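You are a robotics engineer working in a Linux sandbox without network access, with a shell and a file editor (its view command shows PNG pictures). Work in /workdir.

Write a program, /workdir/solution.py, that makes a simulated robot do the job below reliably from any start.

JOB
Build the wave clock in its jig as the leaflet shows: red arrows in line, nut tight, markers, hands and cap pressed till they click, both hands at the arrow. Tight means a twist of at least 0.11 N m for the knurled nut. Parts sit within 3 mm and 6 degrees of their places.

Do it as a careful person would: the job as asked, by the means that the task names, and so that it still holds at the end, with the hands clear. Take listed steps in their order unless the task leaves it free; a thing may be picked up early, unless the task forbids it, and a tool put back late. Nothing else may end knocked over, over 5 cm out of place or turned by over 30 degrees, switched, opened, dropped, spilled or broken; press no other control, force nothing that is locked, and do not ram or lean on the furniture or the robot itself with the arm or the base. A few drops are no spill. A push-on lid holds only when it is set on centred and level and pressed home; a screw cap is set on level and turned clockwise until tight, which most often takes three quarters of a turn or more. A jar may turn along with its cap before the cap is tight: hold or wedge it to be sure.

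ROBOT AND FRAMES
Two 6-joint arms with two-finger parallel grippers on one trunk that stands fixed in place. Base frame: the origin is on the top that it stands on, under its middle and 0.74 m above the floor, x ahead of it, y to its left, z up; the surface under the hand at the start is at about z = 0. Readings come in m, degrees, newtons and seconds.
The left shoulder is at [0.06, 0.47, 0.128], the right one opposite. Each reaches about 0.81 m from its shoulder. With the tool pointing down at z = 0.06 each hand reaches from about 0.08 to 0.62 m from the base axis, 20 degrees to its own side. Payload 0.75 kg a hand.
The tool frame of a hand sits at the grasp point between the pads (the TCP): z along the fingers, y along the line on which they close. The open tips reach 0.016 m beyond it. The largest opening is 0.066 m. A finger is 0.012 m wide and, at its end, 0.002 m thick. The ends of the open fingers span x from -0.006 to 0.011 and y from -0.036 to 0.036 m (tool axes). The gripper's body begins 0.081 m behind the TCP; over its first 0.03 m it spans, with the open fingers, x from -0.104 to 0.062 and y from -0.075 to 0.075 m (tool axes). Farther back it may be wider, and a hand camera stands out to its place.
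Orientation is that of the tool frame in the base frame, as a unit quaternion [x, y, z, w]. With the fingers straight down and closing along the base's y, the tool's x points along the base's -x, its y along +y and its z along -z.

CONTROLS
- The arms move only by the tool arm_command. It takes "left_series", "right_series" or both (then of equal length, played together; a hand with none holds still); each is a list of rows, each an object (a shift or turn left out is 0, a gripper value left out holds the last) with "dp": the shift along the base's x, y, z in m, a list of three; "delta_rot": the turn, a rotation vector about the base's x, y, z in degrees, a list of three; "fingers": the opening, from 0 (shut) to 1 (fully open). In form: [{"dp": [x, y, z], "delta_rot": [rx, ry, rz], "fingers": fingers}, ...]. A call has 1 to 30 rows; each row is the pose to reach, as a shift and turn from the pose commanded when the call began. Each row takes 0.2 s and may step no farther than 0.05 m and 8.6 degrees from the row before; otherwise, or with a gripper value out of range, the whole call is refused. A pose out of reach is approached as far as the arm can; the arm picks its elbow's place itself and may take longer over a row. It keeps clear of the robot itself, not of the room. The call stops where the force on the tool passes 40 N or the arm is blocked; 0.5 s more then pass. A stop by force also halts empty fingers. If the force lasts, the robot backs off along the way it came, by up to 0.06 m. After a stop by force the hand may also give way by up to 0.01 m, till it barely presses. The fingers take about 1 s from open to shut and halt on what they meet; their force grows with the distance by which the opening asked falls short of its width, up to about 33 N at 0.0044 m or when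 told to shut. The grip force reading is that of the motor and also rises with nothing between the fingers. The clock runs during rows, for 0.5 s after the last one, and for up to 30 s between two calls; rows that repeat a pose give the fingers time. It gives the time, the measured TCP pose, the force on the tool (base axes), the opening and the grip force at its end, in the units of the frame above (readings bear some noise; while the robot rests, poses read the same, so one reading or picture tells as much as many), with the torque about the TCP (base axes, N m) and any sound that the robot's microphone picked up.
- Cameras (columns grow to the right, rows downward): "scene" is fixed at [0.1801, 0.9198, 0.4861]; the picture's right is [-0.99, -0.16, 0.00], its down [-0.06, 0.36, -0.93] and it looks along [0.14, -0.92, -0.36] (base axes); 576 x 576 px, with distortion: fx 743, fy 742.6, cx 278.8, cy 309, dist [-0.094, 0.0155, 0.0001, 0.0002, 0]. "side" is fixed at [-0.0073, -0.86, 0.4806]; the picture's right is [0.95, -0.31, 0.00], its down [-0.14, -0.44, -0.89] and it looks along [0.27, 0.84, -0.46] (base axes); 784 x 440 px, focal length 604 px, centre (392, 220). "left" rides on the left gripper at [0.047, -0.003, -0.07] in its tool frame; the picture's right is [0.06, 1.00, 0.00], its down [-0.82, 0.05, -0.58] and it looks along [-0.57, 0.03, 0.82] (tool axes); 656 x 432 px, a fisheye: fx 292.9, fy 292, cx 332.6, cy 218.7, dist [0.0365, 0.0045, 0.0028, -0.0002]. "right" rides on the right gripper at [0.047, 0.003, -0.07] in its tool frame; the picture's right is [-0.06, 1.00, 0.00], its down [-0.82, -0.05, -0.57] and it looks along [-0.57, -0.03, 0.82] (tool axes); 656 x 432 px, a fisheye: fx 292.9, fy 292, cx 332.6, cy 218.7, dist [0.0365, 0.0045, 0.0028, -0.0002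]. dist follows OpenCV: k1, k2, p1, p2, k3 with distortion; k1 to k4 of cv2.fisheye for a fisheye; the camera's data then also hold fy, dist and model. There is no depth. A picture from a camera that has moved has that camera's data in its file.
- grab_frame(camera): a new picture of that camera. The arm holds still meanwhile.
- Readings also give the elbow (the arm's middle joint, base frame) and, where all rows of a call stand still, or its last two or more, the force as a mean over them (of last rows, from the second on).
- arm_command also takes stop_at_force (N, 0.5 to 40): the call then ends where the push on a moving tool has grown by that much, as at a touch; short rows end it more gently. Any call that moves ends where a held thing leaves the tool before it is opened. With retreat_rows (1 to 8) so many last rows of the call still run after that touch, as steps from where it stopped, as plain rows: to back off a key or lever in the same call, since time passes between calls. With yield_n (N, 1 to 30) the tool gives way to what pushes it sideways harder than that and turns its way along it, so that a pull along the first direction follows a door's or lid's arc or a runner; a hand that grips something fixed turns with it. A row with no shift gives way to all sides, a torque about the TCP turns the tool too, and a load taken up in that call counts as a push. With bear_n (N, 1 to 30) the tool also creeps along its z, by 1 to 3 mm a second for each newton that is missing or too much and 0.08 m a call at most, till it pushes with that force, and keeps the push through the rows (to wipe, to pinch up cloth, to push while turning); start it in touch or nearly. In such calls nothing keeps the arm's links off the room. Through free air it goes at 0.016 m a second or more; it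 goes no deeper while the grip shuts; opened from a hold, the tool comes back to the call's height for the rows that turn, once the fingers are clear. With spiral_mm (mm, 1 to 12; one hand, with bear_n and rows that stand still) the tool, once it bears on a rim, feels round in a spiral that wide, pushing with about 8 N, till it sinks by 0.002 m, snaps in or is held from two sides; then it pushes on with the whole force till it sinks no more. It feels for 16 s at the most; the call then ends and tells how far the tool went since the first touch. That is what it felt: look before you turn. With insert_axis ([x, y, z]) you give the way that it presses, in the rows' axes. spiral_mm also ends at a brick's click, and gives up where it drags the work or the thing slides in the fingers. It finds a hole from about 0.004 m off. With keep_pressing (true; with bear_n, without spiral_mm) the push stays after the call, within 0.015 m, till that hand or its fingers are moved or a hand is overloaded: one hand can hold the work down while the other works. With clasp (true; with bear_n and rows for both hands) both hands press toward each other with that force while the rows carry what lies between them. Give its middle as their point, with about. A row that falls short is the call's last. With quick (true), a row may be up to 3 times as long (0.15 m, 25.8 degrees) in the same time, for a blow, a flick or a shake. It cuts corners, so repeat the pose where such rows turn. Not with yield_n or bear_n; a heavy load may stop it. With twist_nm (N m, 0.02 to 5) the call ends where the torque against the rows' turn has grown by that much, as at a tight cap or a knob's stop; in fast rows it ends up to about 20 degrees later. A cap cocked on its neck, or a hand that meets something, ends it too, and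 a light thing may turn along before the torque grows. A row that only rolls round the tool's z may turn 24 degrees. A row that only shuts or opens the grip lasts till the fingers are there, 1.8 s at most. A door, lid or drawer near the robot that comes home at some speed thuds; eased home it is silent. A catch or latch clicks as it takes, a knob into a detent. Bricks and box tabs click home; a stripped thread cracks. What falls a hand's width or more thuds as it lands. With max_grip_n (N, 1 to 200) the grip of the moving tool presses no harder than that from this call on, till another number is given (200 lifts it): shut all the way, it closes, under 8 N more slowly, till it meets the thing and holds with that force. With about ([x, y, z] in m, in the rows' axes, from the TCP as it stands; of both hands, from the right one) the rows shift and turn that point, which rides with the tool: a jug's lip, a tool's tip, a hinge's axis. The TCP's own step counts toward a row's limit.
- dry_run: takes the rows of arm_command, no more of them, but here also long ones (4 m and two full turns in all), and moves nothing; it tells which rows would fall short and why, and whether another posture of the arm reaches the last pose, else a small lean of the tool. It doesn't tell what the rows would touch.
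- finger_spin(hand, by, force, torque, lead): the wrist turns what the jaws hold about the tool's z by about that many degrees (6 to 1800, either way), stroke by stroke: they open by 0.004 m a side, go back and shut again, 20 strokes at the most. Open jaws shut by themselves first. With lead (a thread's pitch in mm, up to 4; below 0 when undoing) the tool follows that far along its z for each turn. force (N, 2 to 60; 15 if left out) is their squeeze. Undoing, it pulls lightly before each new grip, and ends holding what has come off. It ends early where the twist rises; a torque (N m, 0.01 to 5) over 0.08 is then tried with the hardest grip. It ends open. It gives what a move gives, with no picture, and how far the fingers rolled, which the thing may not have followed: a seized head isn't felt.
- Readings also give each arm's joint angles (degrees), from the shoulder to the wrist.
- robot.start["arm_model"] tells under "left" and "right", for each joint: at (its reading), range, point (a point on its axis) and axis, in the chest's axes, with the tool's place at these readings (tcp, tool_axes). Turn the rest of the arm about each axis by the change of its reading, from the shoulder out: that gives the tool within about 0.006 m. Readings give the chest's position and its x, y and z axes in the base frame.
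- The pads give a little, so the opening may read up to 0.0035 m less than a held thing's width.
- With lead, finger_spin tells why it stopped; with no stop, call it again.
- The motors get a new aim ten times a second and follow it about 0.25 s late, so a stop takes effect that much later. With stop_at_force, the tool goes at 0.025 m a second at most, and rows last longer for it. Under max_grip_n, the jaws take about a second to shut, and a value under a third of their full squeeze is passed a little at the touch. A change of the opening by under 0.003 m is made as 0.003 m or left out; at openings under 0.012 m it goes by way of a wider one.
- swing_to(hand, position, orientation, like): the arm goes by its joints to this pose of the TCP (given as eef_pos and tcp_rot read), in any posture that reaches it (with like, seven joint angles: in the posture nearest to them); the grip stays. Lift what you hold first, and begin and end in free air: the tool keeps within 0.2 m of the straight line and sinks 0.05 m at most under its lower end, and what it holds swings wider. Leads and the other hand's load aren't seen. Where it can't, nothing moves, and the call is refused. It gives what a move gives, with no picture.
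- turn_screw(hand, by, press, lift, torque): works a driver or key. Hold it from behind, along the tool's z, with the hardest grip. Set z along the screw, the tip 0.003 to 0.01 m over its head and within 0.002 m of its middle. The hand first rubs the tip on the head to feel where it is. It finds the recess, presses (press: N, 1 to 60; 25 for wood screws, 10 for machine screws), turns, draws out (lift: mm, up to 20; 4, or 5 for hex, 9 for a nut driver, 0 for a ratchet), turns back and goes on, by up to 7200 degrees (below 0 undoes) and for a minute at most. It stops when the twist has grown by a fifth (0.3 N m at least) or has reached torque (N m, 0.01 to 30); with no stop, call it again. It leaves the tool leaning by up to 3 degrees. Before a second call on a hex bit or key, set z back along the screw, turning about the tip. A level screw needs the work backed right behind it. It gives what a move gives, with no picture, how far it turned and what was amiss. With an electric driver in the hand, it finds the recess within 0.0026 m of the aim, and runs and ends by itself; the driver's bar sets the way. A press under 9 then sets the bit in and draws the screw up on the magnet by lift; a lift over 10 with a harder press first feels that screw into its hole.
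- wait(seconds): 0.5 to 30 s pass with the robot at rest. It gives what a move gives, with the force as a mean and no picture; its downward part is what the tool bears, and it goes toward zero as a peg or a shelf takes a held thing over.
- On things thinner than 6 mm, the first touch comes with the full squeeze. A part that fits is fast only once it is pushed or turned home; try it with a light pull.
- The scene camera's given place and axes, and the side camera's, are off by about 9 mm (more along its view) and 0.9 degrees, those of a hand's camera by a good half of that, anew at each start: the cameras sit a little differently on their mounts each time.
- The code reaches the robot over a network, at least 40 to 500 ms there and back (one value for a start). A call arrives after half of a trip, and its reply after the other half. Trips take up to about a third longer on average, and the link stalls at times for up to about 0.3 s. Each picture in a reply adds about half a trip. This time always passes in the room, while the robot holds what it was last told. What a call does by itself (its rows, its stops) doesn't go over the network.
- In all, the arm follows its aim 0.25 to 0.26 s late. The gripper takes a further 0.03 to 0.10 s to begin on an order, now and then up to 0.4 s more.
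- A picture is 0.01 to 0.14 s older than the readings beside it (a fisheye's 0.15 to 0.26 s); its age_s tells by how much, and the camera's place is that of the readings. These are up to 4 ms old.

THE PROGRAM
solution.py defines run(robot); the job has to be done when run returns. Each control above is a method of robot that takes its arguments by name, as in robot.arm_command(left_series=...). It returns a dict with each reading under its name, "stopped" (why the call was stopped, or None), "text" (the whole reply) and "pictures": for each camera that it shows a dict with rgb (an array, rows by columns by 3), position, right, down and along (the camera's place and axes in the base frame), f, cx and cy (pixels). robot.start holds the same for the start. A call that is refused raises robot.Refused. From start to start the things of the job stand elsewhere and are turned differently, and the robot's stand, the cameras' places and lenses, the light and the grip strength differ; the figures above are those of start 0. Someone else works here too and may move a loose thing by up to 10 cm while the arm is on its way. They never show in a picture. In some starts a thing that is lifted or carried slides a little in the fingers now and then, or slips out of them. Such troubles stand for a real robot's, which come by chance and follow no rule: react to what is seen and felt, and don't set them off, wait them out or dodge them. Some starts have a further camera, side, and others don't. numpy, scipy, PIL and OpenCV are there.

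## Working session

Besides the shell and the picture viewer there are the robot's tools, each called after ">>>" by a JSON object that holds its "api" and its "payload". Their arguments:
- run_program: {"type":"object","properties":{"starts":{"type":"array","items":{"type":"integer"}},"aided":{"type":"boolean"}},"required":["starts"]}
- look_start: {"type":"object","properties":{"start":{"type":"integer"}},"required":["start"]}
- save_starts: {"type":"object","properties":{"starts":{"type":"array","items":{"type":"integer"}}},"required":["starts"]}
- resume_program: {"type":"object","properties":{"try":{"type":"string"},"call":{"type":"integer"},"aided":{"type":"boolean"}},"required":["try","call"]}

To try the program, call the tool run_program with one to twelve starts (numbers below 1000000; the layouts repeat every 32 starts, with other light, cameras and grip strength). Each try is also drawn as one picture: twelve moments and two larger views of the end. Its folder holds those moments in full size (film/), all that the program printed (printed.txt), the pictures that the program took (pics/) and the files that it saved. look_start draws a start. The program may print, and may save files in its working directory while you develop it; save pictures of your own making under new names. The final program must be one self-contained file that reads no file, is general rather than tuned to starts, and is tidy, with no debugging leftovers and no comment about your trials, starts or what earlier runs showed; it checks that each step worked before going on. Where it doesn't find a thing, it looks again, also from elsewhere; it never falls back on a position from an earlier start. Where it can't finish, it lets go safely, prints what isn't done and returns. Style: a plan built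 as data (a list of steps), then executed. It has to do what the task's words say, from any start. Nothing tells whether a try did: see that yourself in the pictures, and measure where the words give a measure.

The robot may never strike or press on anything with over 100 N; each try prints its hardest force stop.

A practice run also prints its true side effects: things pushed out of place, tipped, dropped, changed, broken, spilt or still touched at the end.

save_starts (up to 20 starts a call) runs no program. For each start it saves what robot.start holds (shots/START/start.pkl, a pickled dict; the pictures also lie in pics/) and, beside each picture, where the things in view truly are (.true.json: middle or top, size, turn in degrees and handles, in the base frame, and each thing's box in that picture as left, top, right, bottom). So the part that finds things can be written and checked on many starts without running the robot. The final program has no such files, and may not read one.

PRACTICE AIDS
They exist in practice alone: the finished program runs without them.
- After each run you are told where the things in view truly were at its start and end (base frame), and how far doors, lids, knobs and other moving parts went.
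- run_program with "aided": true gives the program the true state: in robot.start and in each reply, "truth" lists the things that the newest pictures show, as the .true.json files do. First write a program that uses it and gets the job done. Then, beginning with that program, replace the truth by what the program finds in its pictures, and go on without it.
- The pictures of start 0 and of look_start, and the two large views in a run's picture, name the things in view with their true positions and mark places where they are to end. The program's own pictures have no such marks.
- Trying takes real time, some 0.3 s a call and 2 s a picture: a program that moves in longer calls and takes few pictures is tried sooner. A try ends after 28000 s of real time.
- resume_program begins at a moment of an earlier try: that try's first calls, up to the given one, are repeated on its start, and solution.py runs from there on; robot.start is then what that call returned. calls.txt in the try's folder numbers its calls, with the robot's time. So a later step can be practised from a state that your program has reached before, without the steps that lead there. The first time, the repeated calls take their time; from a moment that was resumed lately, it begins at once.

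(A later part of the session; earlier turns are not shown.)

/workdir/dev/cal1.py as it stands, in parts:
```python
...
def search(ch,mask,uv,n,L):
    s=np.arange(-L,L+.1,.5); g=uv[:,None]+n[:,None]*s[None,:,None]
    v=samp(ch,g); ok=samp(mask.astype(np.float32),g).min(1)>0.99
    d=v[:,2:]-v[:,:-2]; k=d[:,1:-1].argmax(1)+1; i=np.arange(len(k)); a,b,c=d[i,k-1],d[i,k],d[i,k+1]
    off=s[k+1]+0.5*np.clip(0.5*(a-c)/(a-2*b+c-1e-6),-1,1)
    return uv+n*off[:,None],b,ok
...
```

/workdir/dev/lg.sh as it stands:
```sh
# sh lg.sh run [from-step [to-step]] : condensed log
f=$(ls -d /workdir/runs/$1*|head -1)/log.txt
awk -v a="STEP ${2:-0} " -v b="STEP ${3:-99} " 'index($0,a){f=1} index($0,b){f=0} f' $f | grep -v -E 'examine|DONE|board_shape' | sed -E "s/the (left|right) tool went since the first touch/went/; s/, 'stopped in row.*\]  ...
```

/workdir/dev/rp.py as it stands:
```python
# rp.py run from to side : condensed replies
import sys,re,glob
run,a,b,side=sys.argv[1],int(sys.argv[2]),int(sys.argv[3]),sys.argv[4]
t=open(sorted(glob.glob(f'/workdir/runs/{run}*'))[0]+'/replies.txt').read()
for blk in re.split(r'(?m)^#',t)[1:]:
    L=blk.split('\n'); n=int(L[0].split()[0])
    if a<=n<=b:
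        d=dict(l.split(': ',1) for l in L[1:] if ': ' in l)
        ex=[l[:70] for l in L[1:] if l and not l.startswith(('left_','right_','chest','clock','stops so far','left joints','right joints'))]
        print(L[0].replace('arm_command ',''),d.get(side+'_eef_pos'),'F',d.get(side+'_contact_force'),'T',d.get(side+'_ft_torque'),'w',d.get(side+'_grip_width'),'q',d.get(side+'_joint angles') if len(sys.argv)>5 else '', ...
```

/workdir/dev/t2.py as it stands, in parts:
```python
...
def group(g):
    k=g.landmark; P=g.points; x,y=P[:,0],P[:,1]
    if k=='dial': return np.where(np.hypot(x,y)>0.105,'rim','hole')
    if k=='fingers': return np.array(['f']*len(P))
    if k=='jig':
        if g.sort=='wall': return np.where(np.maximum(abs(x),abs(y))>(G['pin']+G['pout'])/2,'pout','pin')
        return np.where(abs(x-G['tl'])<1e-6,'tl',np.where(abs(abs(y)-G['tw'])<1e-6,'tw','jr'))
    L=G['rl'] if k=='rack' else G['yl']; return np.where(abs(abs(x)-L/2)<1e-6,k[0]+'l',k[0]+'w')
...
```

```bash
cd /workdir/dev; grep -n "PRINT" ../runs/036_start21/log.txt; grep -n "STEP 1[3-9]\|STEP 2" ../runs/036_start21/log.txt | tr '\n' ' '; W=200 sh lg.sh 036_start21 21 25 | grep -v "fit take\|take w" | head -80
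```

```text
295:#726 PRINT All parts are seen in their places, though one was not heard to click.
424:#953 PRINT Setback: the minute hand is no longer where it was seen.
9:#38 STEP 2 right arm calibrated 116:#391 STEP 13 marker clicked in at 12 129:#421 STEP 14 marker clicked in at 3 142:#448 STEP 15 marker clicked in at 6 156:#478 STEP 16 marker clicked in at 9 187:#540 STEP 17 marker clicked in at 1 202:#565 STEP 18 marker clicked in at 2 219:#591 STEP 19 marker clicked in at 4 297:#726 STEP 20 marker clicked in at 5 313:#751 STEP 21 marker clicked in at 7 330:#774 STEP 22 marker clicked in at 8 345:#797 STEP 23 marker clicked in at 10 369:#847 STEP 24 marker clicked in at 11 390:#893 STEP 25 hour hand clicked on 412:#927 STEP 26 minute hand clicked on 449:#997 STEP 27 red cap clicked on 467:#1030 STEP 28 clock looked over #751 STEP 21 clicked in at 7
#755 plan_move small [290.5 -212.7 11.9] yaw0.0 tilt0.0 right lean 15/15 depth 2.5 to dial [266.3 97.3 55.0] yaw73.9 tilt0.0 q [ 50. 3. 128. -7. 36. 24.] [69. 45. 50. 3. 71. -8.]
#762 fit measure_load small d [0.0 -0.0 0.2] [-0. -0.6 -0. ] sup 0.65/22 -> [0.0 -0.0 0.2]
#762 fit refit dial_shape d [-0.7 -0.7 0.3] [ 0. -0. 0.8] sup 0.66/29 -> [348.1 47.0 55.3] yaw-0.2 tilt0.0
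#768 down [-0.2 -1.2 1.8] [-0.2 0. 0. ] F [ 0.1 2. -0.7] w 0.0115
#769 push4 [-0.3 -1.2 1.9] [-0.2 -0. 0. ] F [-0.8 -0.8 1.1] w 0.0115
#770 NOTE right None ['heard: snap'] at [264.7 95.0 73.9] w 0.0115
#770 push12 [-0.4 -1.1 0.2] [ 0. -0.1 0.1] F [ 4.4 9.8 12.9] w 0.0115
#771 push3 [-0.6 -2.1 0.2] [-0.2 0.1 -0. ] F [0.7 0.8 2.3] w 0.0115
#771 let_go [264.3 93.3 55.2] yaw74.7 tilt0.2 miss [-0.6 -2.1 0.2]
#774 STEP 22 clicked in at 8
#778 plan_move small [330.6 -212.8 11.9] yaw0.0 tilt0.0 right lean 25/25 depth 1.5 to dial [300.3 130.6 55.0] yaw74.8 tilt0.0 q [ 53. 8. 125. -33. 38. 77.] [ 66. 48. 46. 6. 62. -13.]
#787 fit measure_load small d [0.0 0.0 0.2] [ 0. -0.2 0. ] sup 0.58/18 -> [0.0 0.0 0.2]
#787 fit refit dial_shape d [0.6 0.3 0.3] [ 0.1 -0. 1.6] sup 0.83/69 -> [348.7 47.3 55.3] yaw1.3 tilt0.1
#791 down [0.0 0.1 4.5] [ 0. -0. 0.1] F [-1.7 -3.1 -0.5] w 0.0109
#792 push4 [-0.2 -0.8 2.3] [-0.2 0. 0.1] F [-2.5 -4.2 -0.1] w 0.0109
#793 NOTE right None ['heard: snap'] at [297.9 126.4 74.6] w 0.0109
#793 push12 [-0.1 -0.6 0.3] [ 0.2 -0. 0.1] F [ 4.4 12.5 14.5] w 0.0109
#794 push3 [-0.1 -0.6 0.4] [ 0. -0.1 0.2] F [-1.2 -3.4 1.8] w 0.0109
#794 let_go [298.5 128.9 55.4] yaw76.6 tilt0.1 miss [-0.1 -0.6 0.4]
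#797 STEP 23 clicked in at 10
#801 plan_move small [290.2 -252.6 11.9] yaw-0.0 tilt0.0 dial NONE
#801 plan_move small [290.2 -252.6 11.9] yaw-0.0 tilt0.0 right lean 0/0 depth 3.5 to table [115.0 -75.0 6.3] yaw75.0 tilt0.0 q [ 42. 6. 123. 2. 52. -6.] [ 81. 19. 105. 2. 57. 3.]
#810 fit measure_load small d [0.0 -0.0 -0.2] [ 0. -0. 0.] sup 1.00/27 -> [0.0 -0.0 -0.2]
#812 let_go [115.0 -75.4 5.2] yaw75.0 tilt0.1 miss [0.0 -0.4 -1.1]
#819 plan_move small [115.3 -75.7 5.9] yaw-0.0 tilt0.0 left lean 5/5 depth 3.5 to dial [394.9 131.7 55.0] yaw-43.7 tilt0.0 q [86. 42. 63. -2. 67. -8.] [47. 25. 86. -3. 63. -0.]
#831 fit measure_load small d [0.2 0.0 -0.1] [-0. 0.1 -0. ] sup 1.00/41 -> [0.2 0.0 -0.1]
#831 fit refit dial_shape d [0.3 0.7 0.3] [ 0. -0.1 0.1] sup 0.84/36 -> [349.0 47.9 55.3] yaw1.5 tilt0.1
#840 down [-0.9 -0.1 4.7] [-0.1 0. 0.1] F [-2. 2.4 -0.8] w 0.0115
#841 push4 [-0.6 0.1 3.9] [-0.1 -0. 0. ] F [-4.1 3.1 0.3] w 0.0115
#842 push12 [-0.9 -0.0 1.3] [-0.1 0.1 0.1] F [-3.2 4. 10.2] w 0.0115
#843 NOTE left None ['heard: snap'] at [397.1 129.9 74.0] w 0.0115
#843 push20 [-0.5 -0.1 0.1] [-0. 0.1 0.1] F [-1.2 2.1 16.4] w 0.0115
#844 push3 [-0.3 -0.0 0.3] [-0. 0.1 0.1] F [-1.7 2.5 1.7] w 0.0115
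#844 let_go [394.6 132.5 55.3] yaw-43.4 tilt0.1 miss [-0.3 -0.0 0.3]
#847 STEP 24 clicked in at 11
#852 plan_move small [326.3 -285.1 5.9] yaw-0.0 tilt0.0 dial NONE
#852 plan_move small [326.3 -285.1 5.9] yaw-0.0 tilt0.0 right lean 0/0 depth 6.0 to table [115.0 -75.0 6.3] yaw75.0 tilt0.0 q [ 34. 8. 122. 2. 51. -59.] [ 81. 19. 105. 2. 57. 3.]
#861 fit measure_load small d [0.2 -0.0 -0.4] [0. 0.1 0. ] sup 1.00/28 -> [0.2 -0.0 -0.4]
#863 let_go [115.5 -76.5 6.0] yaw75.1 tilt0.2 miss [0.4 -1.4 -0.3]
#870 plan_move small [115.4 -76.6 5.9] yaw-0.0 tilt0.0 left lean 5/5 depth 3.5 to dial [431.1 98.2 55.0] yaw-43.5 tilt0.0 q [86. 43. 63. -2. 68. -8.] [47. 34. 69. -3. 70. -0.]
#881 fit measure_load small d [0.4 0.0 0.4] [-0. 0.3 -0. ] sup 1.00/37 -> [0.4 0.0 0.4]
#881 fit refit dial_shape d [-0.2 -0.0 0.2] [ 0. -0. -0.1] sup 0.61/22 -> [348.8 47.9 55.2] yaw1.4 tilt0.0
#887 down [0.0 -0.4 3.0] [-0. 0. 0.] F [ 2.8 -3.3 1.4] w 0.0115
#888 push4 [-0.4 0.5 1.9] [0.2 0.2 0.1] F [-2.4 4.3 0. ] w 0.0115
#889 NOTE left None ['heard: snap'] at [431.6 96.9 73.6] w 0.0115
#889 push12 [-0.9 -0.0 0.4] [ 0. 0.1 -0. ] F [ 0.9 0. 13.4] w 0.0115
#890 push3 [-0.8 0.1 0.5] [ 0.1 0.1 -0. ] F [ 2.2 -2.6 4.7] w 0.0115
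#890 let_go [430.3 98.3 55.5] yaw-43.5 tilt0.1 miss [-0.8 0.1 0.5]
```

```bash
cd /workdir/dev; W=170 sh lg.sh 036_start21 19 20 | grep -v "fit take\|take w" | head -80
```

```text
#591 STEP 19 clicked in at 4
#595 plan_move small [251.8 -131.8 12.0] yaw-0.0 tilt0.0 right lean 0/0 depth 3.5 to dial [300.5 -36.1 55.0] yaw60.3 tilt0.0 q [ 59. 17. 106. 2. 57. -4.] [60. 33. 72. 2. 
#604 fit measure_load small d [0.0 0.1 3.4] [-0. 0.1 -0. ] sup 0.69/25 -> [0.0 0.1 3.4]
#604 fit refit dial_shape d [0.6 0.4 0.3] [ 0.1 -0. -1. ] sup 0.74/29 -> [348.7 47.9 55.3] yaw-0.7 tilt0.1
#613 down [0.7 0.9 5.3] [ 0.2 -0.1 0. ] F [3.2 6.6 3. ] w 0.0137
#614 push4 [0.6 0.8 5.2] [ 0.2 -0.2 0. ] F [0.5 2.3 4.1] w 0.0137
#615 NOTE right None ['went: [-0.0002 0.0024 -0.0031]'] at [301.6 -29.3 71.3] w 0.0115
#615 spiral [0.4 3.1 2.1] [ 0.2 -0.6 -0.9] F [ 1.6 -3.9 10.2] w 0.0115
#616 push12 [0.5 3.4 2.0] [ 0.1 -0.3 -0. ] F [-0.5 -7.1 24.4] w 0.0115
#617 push20 [0.5 3.4 2.0] [ 0.2 -0.2 -0. ] F [-1.3 -9.3 30. ] w 0.0115
#618 push26 [0.5 3.4 2.0] [ 0.2 -0.2 -0. ] F [ 1.5 -2.5 39.9] w 0.0115
#619 NOTE right the force on the tool passed its limit at 43 N (the readings are from after the stop) ['stopped in row 5 (right hand): the force on the tool passed its li
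#619 push31 [0.7 3.3 1.9] [ 0.2 -0.2 -0.1] F [2.4 4.4 5. ] w 0.0115
#620 push3 [0.4 3.0 1.9] [-0. -0.1 -0.1] F [-3.8 -6.5 1.3] w 0.0115
#621 fit measure_load small d [0.1 -0.0 -0.3] [ 0. 0.1 -0. ] sup 0.43/12 -> [0.1 -0.0 -0.3]
#621 let_go [300.0 -31.9 56.6] yaw59.2 tilt0.1 miss [0.4 3.1 1.6]
#631 push12 at [299.4 -35.3 68.4] F [-1.4 -1.4 11.6]
#632 push20 at [299.0 -36.5 68.1] F [-0.9 -1.3 20.2]
#633 push26 at [299.0 -36.4 68.1] F [-3.1 -4.1 26.2]
#634 push31 at [299.0 -36.4 68.1] F [ 2.5 5.1 37. ]
#635 push0 at [299.0 -36.7 68.2] F [1.6 1.8 1. ]
#636 press height 3.1
#640 fit refit dial_shape d [0.2 -0.2 0.5] [ 0.1 -0.1 -0.2] sup 0.77/219 -> [348.9 47.7 55.5] yaw-0.9 tilt0.1
#640 see small d [-0.1 -0.0 0.8] [299.5 -35.0 55.8] yaw59.3 tilt0.3 sup 0.45/43 dial [348.9 47.7 55.0] yaw-0.9 tilt0.0 jig yaw 0.1
#645 push12 at [393.8 -29.8 66.3] F [ 5.6 6.2 13.2]
#646 push20 at [393.6 -29.8 66.2] F [ 3.4 4.9 18.4]
#647 push26 at [393.5 -29.7 66.2] F [ 6.4 7.1 25.3]
#648 push31 at [393.5 -29.8 66.2] F [ 6.4 8.8 31.7]
#649 push0 at [393.8 -30.0 66.5] F [3.5 3.4 2.1]
#650 press height 0.1
#654 fit refit dial_shape d [-0.1 -0.1 0.2] [ 0.1 -0.1 -0. ] sup 0.79/170 -> [348.8 47.6 55.2] yaw-0.9 tilt0.1
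#654 see small d [-0.1 0.3 -0.3] [395.7 -36.1 54.7] yaw44.1 tilt0.3 sup 0.76/79 dial [348.8 47.6 55.0] yaw-0.9 tilt0.0 jig yaw 0.1
#660 push12 at [435.9 0.5 67.5] F [0.6 0.4 9.2]
#661 push20 at [435.5 0.1 67.7] F [ 2.3 2.3 17.5]
#662 push26 at [435.5 0.2 67.7] F [ 3.6 2.7 25. ]
#663 push31 at [435.4 0.1 67.7] F [ 5.6 7.3 30.3]
#664 push0 at [435.4 0.4 68.2] F [-4.8 -6.1 -0.7]
#665 press height 0.5
#669 fit refit dial_shape d [-0.2 -0.2 0.5] [ 0. -0. -0.1] sup 0.75/173 -> [348.6 47.4 55.5] yaw-1.1 tilt0.1
#669 see small d [-0.4 -0.1 0.2] [431.0 -2.0 55.2] yaw44.1 tilt0.2 sup 0.98/104 dial [348.6 47.4 55.0] yaw-1.1 tilt0.0 jig yaw 0.1
#675 push12 at [351.9 142.3 65.3] F [ 5.1 -6.2 13.8]
#676 push20 at [351.9 142.2 65.3] F [ 5.1 -6.7 20.7]
#677 push26 at [351.8 142.1 65.2] F [ 1.3 -0.7 23.7]
#678 push31 at [351.8 141.9 65.2] F [ 4.3 -4.3 28.6]
#679 push0 at [351.5 143.0 66.6] F [-2.2 2.3 -1. ]
#680 press height 0.2
#684 fit refit dial_shape d [0.1 0.8 0.8] [-0.1 -0. 0.1] sup 0.80/214 -> [348.7 48.2 55.8] yaw-0.9 tilt0.1
#684 see large d [0.2 0.6 0.0] [350.5 144.2 55.0] yaw-46.1 tilt0.5 sup 1.00/133 dial [348.7 48.2 55.0] yaw-0.9 tilt0.0 jig yaw 0.1
#689 push12 at [256.6 47.2 65.8] F [ 1.5 -4.3 13.8]
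#690 push20 at [256.5 47.1 65.8] F [ 1.8 -6.2 21.7]
#691 push26 at [256.4 47.0 65.9] F [ 0.9 -2.4 25.7]
#692 push31 at [256.3 47.0 65.8] F [ 3.9 -7.9 32.7]
#693 push0 at [256.2 48.3 65.8] F [ 0.5 0.8 -1.4]
#694 press height 0.3
#699 fit refit dial_shape d [0.1 -0.4 0.3] [ 0.1 -0.1 0. ] sup 0.79/182 -> [348.8 47.8 55.3] yaw-0.9 tilt0.1
#699 see large d [0.3 -0.3 -0.5] [252.8 49.4 54.5] yaw-60.9 tilt0.3 sup 0.98/116 dial [348.8 47.8 55.0] yaw-0.9 tilt0.0 jig yaw 0.1
#703 push12 at [350.4 -45.6 65.9] F [0.6 1.4 9.9]
#704 push20 at [350.4 -45.6 65.9] F [ 2.8 3.8 18.6]
#705 push26 at [350.4 -45.5 65.9] F [ 3. 4.6 28.6]
#706 push31 at [350.3 -45.4 65.8] F [ 3.9 5.5 33.9]
#707 push0 at [350.4 -45.6 66.0] F [-0.1 -0.4 -1.1]
#708 press height 0.3
#712 fit refit dial_shape d [-0.2 -0.1 0.5] [ 0. -0. -0.1] sup 0.75/206 -> [348.6 47.7 55.5] yaw-1.0 tilt0.1
#712 see large d [-0.0 0.1 -0.1] [347.3 -48.3 54.9] yaw59.1 tilt0.5 sup 0.97/111 dial [348.6 47.7 55.0] yaw-1.0 tilt0.0 jig yaw 0.1
#717 push12 at [446.4 49.8 68.1] F [ 6.7 9.3 13.1]
#718 push20 at [446.0 49.4 68.0] F [ 3.7 5.3 18.5]
#719 push26 at [445.3 48.6 67.9] F [-1.2 0.1 22.5]
#720 push31 at [444.9 48.0 67.9] F [-1.3 -1.4 27.8]
#721 push0 at [445.3 48.2 68.3] F [7. 8.1 2.7]
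#722 press height 0.3
#726 fit refit dial_shape d [-0.1 -0.1 0.4] [ 0.1 -0. 0. ] sup 0.83/162 -> [348.5 47.6 55.4] yaw-1.0 tilt0.1
#726 see large d [-0.2 0.0 0.0] [444.6 46.0 55.0] yaw-46.0 tilt0.2 sup 1.00/116 dial [348.5 47.6 55.0] yaw-1.0 tilt0.0 jig yaw 0.1
#726 PRINT All parts are seen in their places though one was not heard to click.
```

```bash
cd /workdir/dev; python rp.py 036_start21 598 624 right | cut -c1-150; python sf.py 036_start21:604:measure 036_start21:621:measure 036_start21:640:see 036_start21:738:measure; ls ../runs/036_start21
```

```text
598 {} [4] [0.2547, -0.1304, 0.0519] F [0.3, 1.5, 0.5] T [-0.18, 0.03, 0.03] w 0.0267 q  
599 {} [8] [0.2537, -0.1304, 0.0322] F [1.1, 0.0, 0.8] T [-0.09, 0.09, -0.07] w 0.0267 q  
600 {} [4] [0.2534, -0.1301, 0.0316] F [-2.1, -2.7, -0.8] T [-0.08, -0.01, 0.07] w 0.0267 q  
601 {'max_grip_n': 200} [6] [0.2534, -0.1297, 0.0317] F [-1.4, -3.1, -0.6] T [0.02, -0.09, 0.03] w 0.0137 q  
602 {} [8] [0.2538, -0.1303, 0.0499] F [-0.1, -0.1, -2.8] T [0.1, -0.11, 0.03] w 0.0137 q  
603 {} [16] [0.3038, -0.0365, 0.0962] F [-4.1, -7.1, -2.3] T [0.23, -0.06, 0.02] w 0.0137 q  
605 {} [4] [0.3021, -0.0332, 0.0789] F [-2.1, -4.1, -1.7] T [0.15, -0.16, 0.03] w 0.0137 q  
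606 {} [4] [0.3032, -0.0346, 0.0792] F [1.3, 3.1, -1.2] T [0.02, 0.03, -0.03] w 0.0137 q  
607 {} [4] [0.3041, -0.0337, 0.0802] F [3.8, 4.4, -0.2] T [-0.18, 0.12, -0.03] w 0.0137 q  
608 {} [4] [0.3039, -0.034, 0.0793] F [1.3, 2.7, -0.7] T [0.11, -0.05, 0.02] w 0.0137 q  
609 {} [4] [0.3039, -0.0342, 0.0806] F [0.9, 1.3, -0.3] T [-0.05, 0.08, 0.03] w 0.0137 q  
610 {} [4] [0.3041, -0.034, 0.0806] F [4.4, 7.0, 0.2] T [-0.13, 0.14, 0.0] w 0.0137 q  
611 {} [4] [0.3033, -0.0352, 0.0794] F [-0.1, 0.1, -1.8] T [0.11, -0.11, 0.0] w 0.0137 q  
612 {} [4] [0.304, -0.0334, 0.0819] F [2.3, 4.5, -0.4] T [-0.07, 0.1, 0.01] w 0.0137 q  
613 {} [10] [0.3041, -0.0333, 0.0769] F [3.2, 6.6, 3.0] T [-0.2, 0.04, 0.01] w 0.0137 q  
614 {} [4] [0.304, -0.0333, 0.0769] F [0.5, 2.3, 4.1] T [0.06, 0.05, 0.0] w 0.0137 q  
615 {'bear_n': 10, 'spiral_mm': 3, 'insert_axis': [0, 0, -1]} [5] [0.3038, -0.0311, 0.0737] F [1.6, -3.9, 10.2] T [-0.25, 0.18, 0.01] w 0.0115 q  ['th
616 {} [6] [0.3039, -0.0308, 0.0736] F [-0.5, -7.1, 24.4] T [-0.15, 0.01, 0.03] w 0.0115 q  
617 {} [6] [0.3039, -0.0308, 0.0736] F [-1.3, -9.3, 30.0] T [-0.06, -0.13, 0.01] w 0.0115 q  
618 {} [6] [0.3039, -0.0308, 0.0736] F [1.5, -2.5, 39.9] T [-0.34, -0.08, 0.03] w 0.0115 q  
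619 {} [6] [0.3041, -0.0308, 0.0736] F [2.4, 4.4, 5.0] T [-0.23, 0.13, 0.05] w 0.0115 q  ['stopped in row 5 (right hand): the force on the tool passed
620 {} [4] [0.3038, -0.0312, 0.0736] F [-3.8, -6.5, 1.3] T [0.12, 0.03, 0.05] w 0.0115 q  
622 {} [2] [0.3039, -0.0316, 0.0736] F [-3.9, -8.2, 1.1] T [0.19, -0.03, -0.03] w 0.0166 q  
623 {} [2] [0.3055, -0.0322, 0.0737] F [-0.1, -1.8, 5.2] T [-0.2, 0.09, 0.04] w 0.0244 q  
624 {} [8] [0.3048, -0.0335, 0.0946] F [1.6, 3.3, -2.8] T [0.15, -0.03, 0.0] w 0.0246 q  
calls.txt
ck_0.pkl
ck_1.pkl
ck_10.pkl
ck_11.pkl
ck_12.pkl
ck_13.pkl
ck_14.pkl
ck_15.pkl
ck_16.pkl
ck_17.pkl
ck_18.pkl
ck_19.pkl
ck_2.pkl
ck_20.pkl
ck_21.pkl
ck_22.pkl
ck_23.pkl
ck_24.pkl
ck_25.pkl
ck_26.pkl
ck_27.pkl
ck_28.pkl
ck_3.pkl
ck_4.pkl
ck_5.pkl
ck_6.pkl
ck_7.pkl
ck_8.pkl
ck_9.pkl
film
film.png
fits.pkl
log.txt
pics
printed.txt
replies.txt
solution.py
```

View /workdir/tmp/m.png

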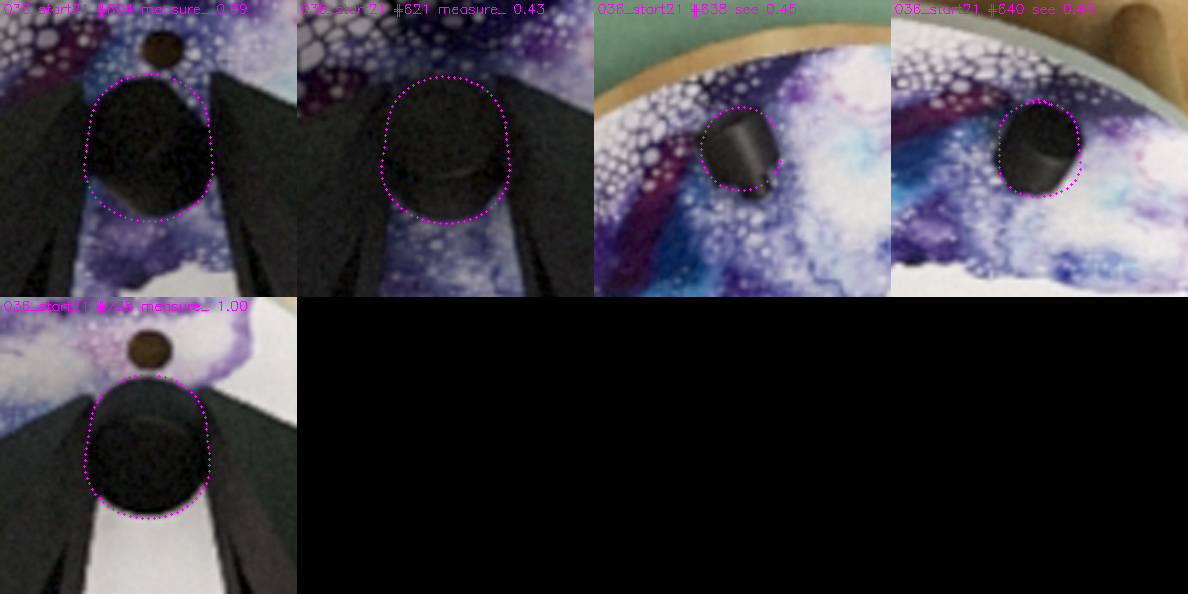

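```bash
cd /workdir/dev; W=230 sh lg.sh 036_start23 16 | head -30; python - <<'E'
import glob,re,collections
S=collections.defaultdict(list)
for f in sorted(glob.glob('/workdir/runs/03[3-6]*/log.txt')):
    k=None
    for l in open(f):
        m=re.search(r'plan_move (\w+ \w+)',l)
        if m: k=m.group(1)
        m=re.search(r'take w ([\d.]+)',l)
        if m: S[k].append(round(float(m.group(1))*1000,1))
for k,v in S.items(): print(k,sorted(collections.Counter(v).items()))
E
grep -l "not heard" ../runs/*/log.txt; grep -c "press height" ../runs/03[5-6]*/log.txt
```

```text
#491 STEP 16 clicked in at 9
#496 plan_move large [268.2 -333.9 5.7] yaw-0.0 tilt0.0 right lean 30/30 depth 1.5 to dial [352.1 144.7 55.0] yaw-106.3 tilt0.0 q [ 31. 15. 118. 4. 75. 1.] [ 62. 51. 44. 10. 54. 167.]
#498 fit take large d [0.7 0.4 -0.0] [ 0. 0. -0.] sup 0.60/44 -> [268.9 -333.4 5.7] yaw-0.0 tilt0.0
#503 take w 0.0162
#503 PRINT Setback: the right arm has no clear way to [0.349 0.136 0.092].
#503 RECOVER
#503 PRINT Setback: the right arm has no clear way to [0.349 0.136 0.092].
#503 RECOVER
#503 PRINT Setback: the right arm has no clear way to [0.349 0.136 0.092].
#503 RECOVER
#503 PRINT Setback: the right arm has no clear way to [0.349 0.136 0.092].
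#506 let_go [268.9 -332.8 5.7] yaw30.1 tilt0.1 miss [-72.7 -464.0 -49.4]
clock movement [(54.7, 2), (54.8, 3), (54.9, 6), (55.0, 2), (55.1, 2), (55.2, 1)]
rubber washer [(20.0, 1), (20.5, 3), (20.6, 1), (20.7, 2), (20.8, 3), (21.0, 2), (21.1, 4)]
brass washer [(17.5, 1), (17.6, 1), (17.7, 2), (17.8, 1), (17.9, 1), (18.0, 3), (18.2, 1), (18.7, 1)]
knurled nut [(17.1, 2), (17.2, 3), (17.3, 1), (17.4, 1), (18.1, 2), (18.3, 1), (18.4, 1)]
large marker [(16.1, 2), (16.2, 6), (16.3, 6), (16.4, 10), (16.5, 7), (16.6, 1), (16.7, 5)]
small marker [(10.9, 1), (11.0, 2), (11.1, 3), (11.2, 3), (11.3, 9), (11.4, 14), (11.5, 16), (11.6, 17), (11.8, 1), (13.7, 1), (14.3, 1)]
hour hand [(12.1, 1), (12.2, 2), (12.3, 1), (12.4, 2), (12.9, 2), (13.0, 1)]
minute hand [(12.0, 1), (12.4, 1), (12.7, 1), (12.8, 2), (12.9, 1), (13.0, 1)]
red cap [(10.5, 1), (10.8, 1), (10.9, 3)]
../runs/036_start21/log.txt
../runs/035_start10/log.txt:2
../runs/035_start13/log.txt:2
../runs/035_start5/log.txt:1
../runs/035_start8/log.txt:2
../runs/036_start14/log.txt:1
../runs/036_start15/log.txt:1
../runs/036_start17/log.txt:1
../runs/036_start2/log.txt:1
../runs/036_start21/log.txt:10
../runs/036_start22/log.txt:3
../runs/036_start23/log.txt:3
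../runs/036_start5/log.txt:6
```

```bash
cd /workdir/dev; cat p2.py p3.py; cat ed.py; grep -h "plan_dial_grip\|watch_dial" ../runs/03[56]*/log.txt | cut -c1-200 | awk '/plan_dial/{n=0} n<2{print} {n++}' | head -40
```

```text
from dv import *
import sys
L=pickle.load(open('../tmp/lay.pkl','rb'))
class R: pass
def bench(st):
    r=R(); r.start=pickle.load(open(f'/workdir/shots/{st}/start.pkl','rb')); b=Job(r); j,d,a=L[st]; j=np.round(j/0.05)*0.05
    b.places.update(jig=level(j),dial=level(d*[1,1,0]+Z*.046,a),leaflet=level([j[0]+0.17,0.05,0])); b.stand=pillar(d*[1,1,0],STAND_SIZE,STAND_HEIGHT)
    b.parts.append(Part(MOVEMENT,level(j+Z*.03),True)); return b
def plan(b,wd):
    arm,dial,solids,best=b.left,b.places['dial'],b.solids(['dial']),(-1,None); arm.q[4]=abs(arm.q[4])*(1 if wd else -1); rim=np.vstack(DIAL.solids)
    for skew,side,roll in itertools.product((0,15,-15,30,-30,45,-45),range(0,360,5),(90,-90)):
        tool=Pose(dial.p+0.092*heading(side)+Z*0.0205,attitude(side+180+skew,80,roll))
        held=tool.inverse()@dial.shifted(Z*0.0235).turned(heading(side+270+skew)*10,tool.p)
        end=b.dial_over_seat(held,0.011); poses=[drawn_back(tool),tool]+b.dial_carry(tool,held)+[end,drawn_back(end)]
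        if not all(map(arm.reaches,poses)): continue
        q=np.array([arm.joints(p) for p in poses])
        if np.abs(np.diff(q,axis=0)).max()>55: continue
        room=min(0.02,(q[:,2].min()-30)/1000,(163-q[:,2].max())/700,(np.abs(q[:,4]).min()-10)/700,(JOINT_RANGE[:,1]-q).min()/400,(q-JOINT_RANGE[:,0]).min()/400)-abs(skew)/9000
        for k,pose in enumerate(poses):
            if room>best[0]:
                low=[s for s in solids[1:] if k>1 or s is not b.stand]
                room=min(room,b.headroom(arm,pose)-0.008,gap(low,pose(hand_points(FULL_OPENING))),gap(low,*limb_balls(b.cal,'left',q[k])),gap(b.tall_solids(),(pose@held)(rim)) if 1<k<7 else 1)
        if room>best[0]: best=room,(skew,side,roll,q[0].round().astype(int).tolist(),q[-1].round().astype(int).tolist())
    return best
if __name__=='__main__':
  for st in map(int,sys.argv[1:]):
    b=bench(st); a,c=plan(b,True),plan(b,False)
    print(st,b.places['jig'].p[:2],b.places['dial'].p[:2],round(b.places['dial'].yaw),'| %.1f'%(a[0]*1e3),a[1] and a[1][:2],'| %.1f'%(c[0]*1e3),c[1] and c[1][:2],flush=True)
from p2 import *
def room(b,tool,low,wd):
    arm=b.left; arm.q[4]=abs(arm.q[4])*(1 if wd else -1); best=(9,'')
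    for p in (tool,tool.shifted(-0.045*unit(tool.R[:,2]*[1,1,0]))):
        q=arm.joints(p)
        if not in_range(q): return -0.099,'r'
        best=min(best,((163-q[2])/700,'3'),((q[2]-30)/1000,'e'),((abs(q[4])-10)/700,'5'),(min((JOINT_RANGE[:,1]-q).min(),(q-JOINT_RANGE[:,0]).min())/400,'j'),(b.headroom(arm,p)-.008,'h'),(gap(low,p(hand_points(FULL_OPENING))),'l'),(gap(low,*limb_balls(b.cal,'left',q)),'a'))
    return best
for st in map(int,sys.argv[1:]):
    b=bench(st); dial=b.places['dial']; S=b.solids(['dial'])[1:]; print(st,b.places['jig'].p[:2],dial.p[:2],round(dial.yaw)); dirs=range(-170,41,10)
    print('   dir ',' '.join('%4d'%d for d in dirs))
    for name,c,z,pitch,low in (('stand',dial.p,0.0665,80,[s for s in S if s is not b.stand]),('jig',b.places['jig'].p,0.0755,83.5,S)):
        for wd in (True,False):
            row=[max(room(b,Pose(c*[1,1,0]+0.092*heading(d+180.-sk)+Z*z,attitude(d,pitch,roll)),low,wd) for sk in (0,20,-20,40,-40) for roll in (90,-90)) for d in dirs]
            print('%6s%s'%(name,'+' if wd else '-'),' '.join('    ' if r[0]<-0.02 else '%3d%s'%(r[0]*1e3,r[1]) for r in row))
def sub(f,a,b,n=1):
    s=open(f'/workdir/src/{f}.py').read(); assert s.count(a)>=1,(f,a); assert n==0 or s.count(a)==n,(f,a,s.count(a)); open(f'/workdir/src/{f}.py','w').write(s.replace(a,b))
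def redef(f,name,new,indent='    '):
    """replace a whole def (with its decorators)"""
    import re
    s=open(f'/workdir/src/{f}.py').read()
    m=list(re.finditer(rf'^(?:{indent}@\w+\n)?{indent}def {name}\(.*\n(?:(?:{indent}    .*)?\n)*',s,re.M)); assert len(m)==1,(name,len(m))
    m=m[0]; old=m.group(0); tail=old[len(old.rstrip('\n')):]
    open(f'/workdir/src/{f}.py','w').write(s[:m.start()]+(new.strip('\n')+tail if new else '')+s[m.end():])
#179   plan_dial_grip [340.8, 327.2, 66.5] yaw-40.0 tilt100.0 q [ -1.  35. 106.  51. 105. 119.] [ 30.  42.  93.  81.  91. 134.] cpu2.0
#191   fit watch_dial dial_shape d [-2.4, -4.0, -1.8] [ 0.9 -0.5  0.5] sup 0.87/149 -> [300.8, -3.5, 112.8] yaw0.9 tilt7.6
#164   plan_dial_grip [326.6, 397.8, 66.5] yaw-30.0 tilt100.0 q [-16.  32. 115.  46. 102. 113.] [ 17.  34. 111.  78.  89. 123.] cpu3.2
#174   fit watch_dial dial_shape d [-2.6, -3.7, -2.7] [ 0.9 -0.6 -0.1] sup 0.81/142 -> [296.9, 95.5, 112.4] yaw-0.3 tilt7.5
#193   plan_dial_grip [230.5, 160.2, 75.5] yaw50.0 tilt100.0 q [  85.   13.  156. -132.   71.   82.] [  86.   18.  156. -133.   77.   85.] cpu1.4
#202   fit watch_dial dial_shape d [0.4, -3.8, -0.3] [0.5 0.4 0.3] sup 0.87/157 -> [300.5, 96.4, 114.2] yaw0.7 tilt7.1
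#231   plan_dial_grip [228.3, 159.9, 75.5] yaw50.0 tilt100.0 q [  86.   13.  156. -132.   71.   81.] [  85.   18.  156. -133.   77.   85.] cpu1.4
#241   fit watch_dial dial_shape d [2.6, -4.2, -1.2] [ 0.4  0.4 -0. ] sup 0.89/160 -> [303.4, 97.0, 113.4] yaw0.7 tilt7.1
#171   plan_dial_grip [283.0, 334.0, 66.5] yaw165.0 tilt100.0 q [-11.  23. 136.  62.  92. -72.] [ 21.  34. 112.  94.  82. -57.] cpu1.6
#181   fit watch_dial dial_shape d [-2.2, -5.3, -2.0] [ 1.  -0.3  0. ] sup 0.88/148 -> [350.5, 40.8, 113.6] yaw-0.7 tilt7.3
#183   plan_dial_grip [324.8, 436.6, 66.5] yaw-0.0 tilt100.0 q [-32.  25. 129.  58.  93. 110.] [  67.   21.  146. -162.   70.   85.] cpu1.2
#195   fit watch_dial dial_shape d [-1.0, 0.4, 0.9] [ 0.2 -0.  -0.2] sup 0.09/15 -> [350.3, 51.2, 116.4] yaw0.5 tilt6.6
#189   plan_dial_grip [387.0, 457.4, 66.5] yaw170.0 tilt100.0 q [-26.  35. 108.  49. 104. -59.] [ 38.  20. 153. 154.  78. -86.] cpu1.3
#200   fit watch_dial dial_shape d [1.9, -4.6, -1.7] [ 0.8 -0.3 -0.4] sup 0.83/136 -> [304.5, 90.8, 112.5] yaw-0.5 tilt7.2
#162   plan_dial_grip [286.3, 414.3, 66.5] yaw175.0 tilt100.0 q [-30.  22. 137.  51.  90. -73.] [  70.   20.  146. -162.   69.  -94.] cpu1.5
#174   fit watch_dial dial_shape d [2.7, -0.6, 2.1] [ 0.4 -0.7 -0.9] sup 0.09/15 -> [349.6, 47.4, 117.7] yaw-0.3 tilt6.3
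#199   plan_dial_grip [283.1, 333.4, 66.5] yaw-15.0 tilt100.0 q [-10.  23. 137.  58.  88. 106.] [ 24.  32. 117.  93.  77. 119.] cpu1.6
#210   fit watch_dial dial_shape d [-1.1, -2.7, -0.7] [ 0.6 -0.1 -0.1] sup 0.88/127 -> [346.1, 44.3, 112.6] yaw-0.1 tilt7.0
#167   plan_dial_grip [256.0, 447.1, 66.5] yaw175.0 tilt100.0 q [-40.  23. 137.  49.  93. -75.] [ 13.  29. 122.  94.  81. -61.] cpu1.5
#177   fit watch_dial dial_shape d [-5.0, -5.8, -1.5] [ 0.7  0.1 -1.9] sup 0.87/146 -> [337.7, 94.0, 114.2] yaw-2.2 tilt6.9
#188   plan_dial_grip [381.0, 361.0, 66.5] yaw-35.0 tilt100.0 q [ -8.  39.  98.  51. 110. 119.] [ 21.  35. 108.  95.  80. 123.] cpu2.0
#201   fit watch_dial dial_shape d [-1.5, -3.3, -1.6] [ 1.  -0.5 -0.3] sup 0.78/141 -> [347.0, 43.6, 113.4] yaw-1.1 tilt7.7
#195   plan_dial_grip [334.6, 349.6, 66.5] yaw-30.0 tilt100.0 q [ -6.  32. 114.  49. 102. 115.] [ 22.  40.  99.  80.  88. 129.] cpu1.1
#205   fit watch_dial dial_shape d [-2.3, -3.7, -1.9] [ 1.  -0.6  0. ] sup 0.82/115 -> [352.6, 47.1, 114.1] yaw0.1 tilt7.4
```

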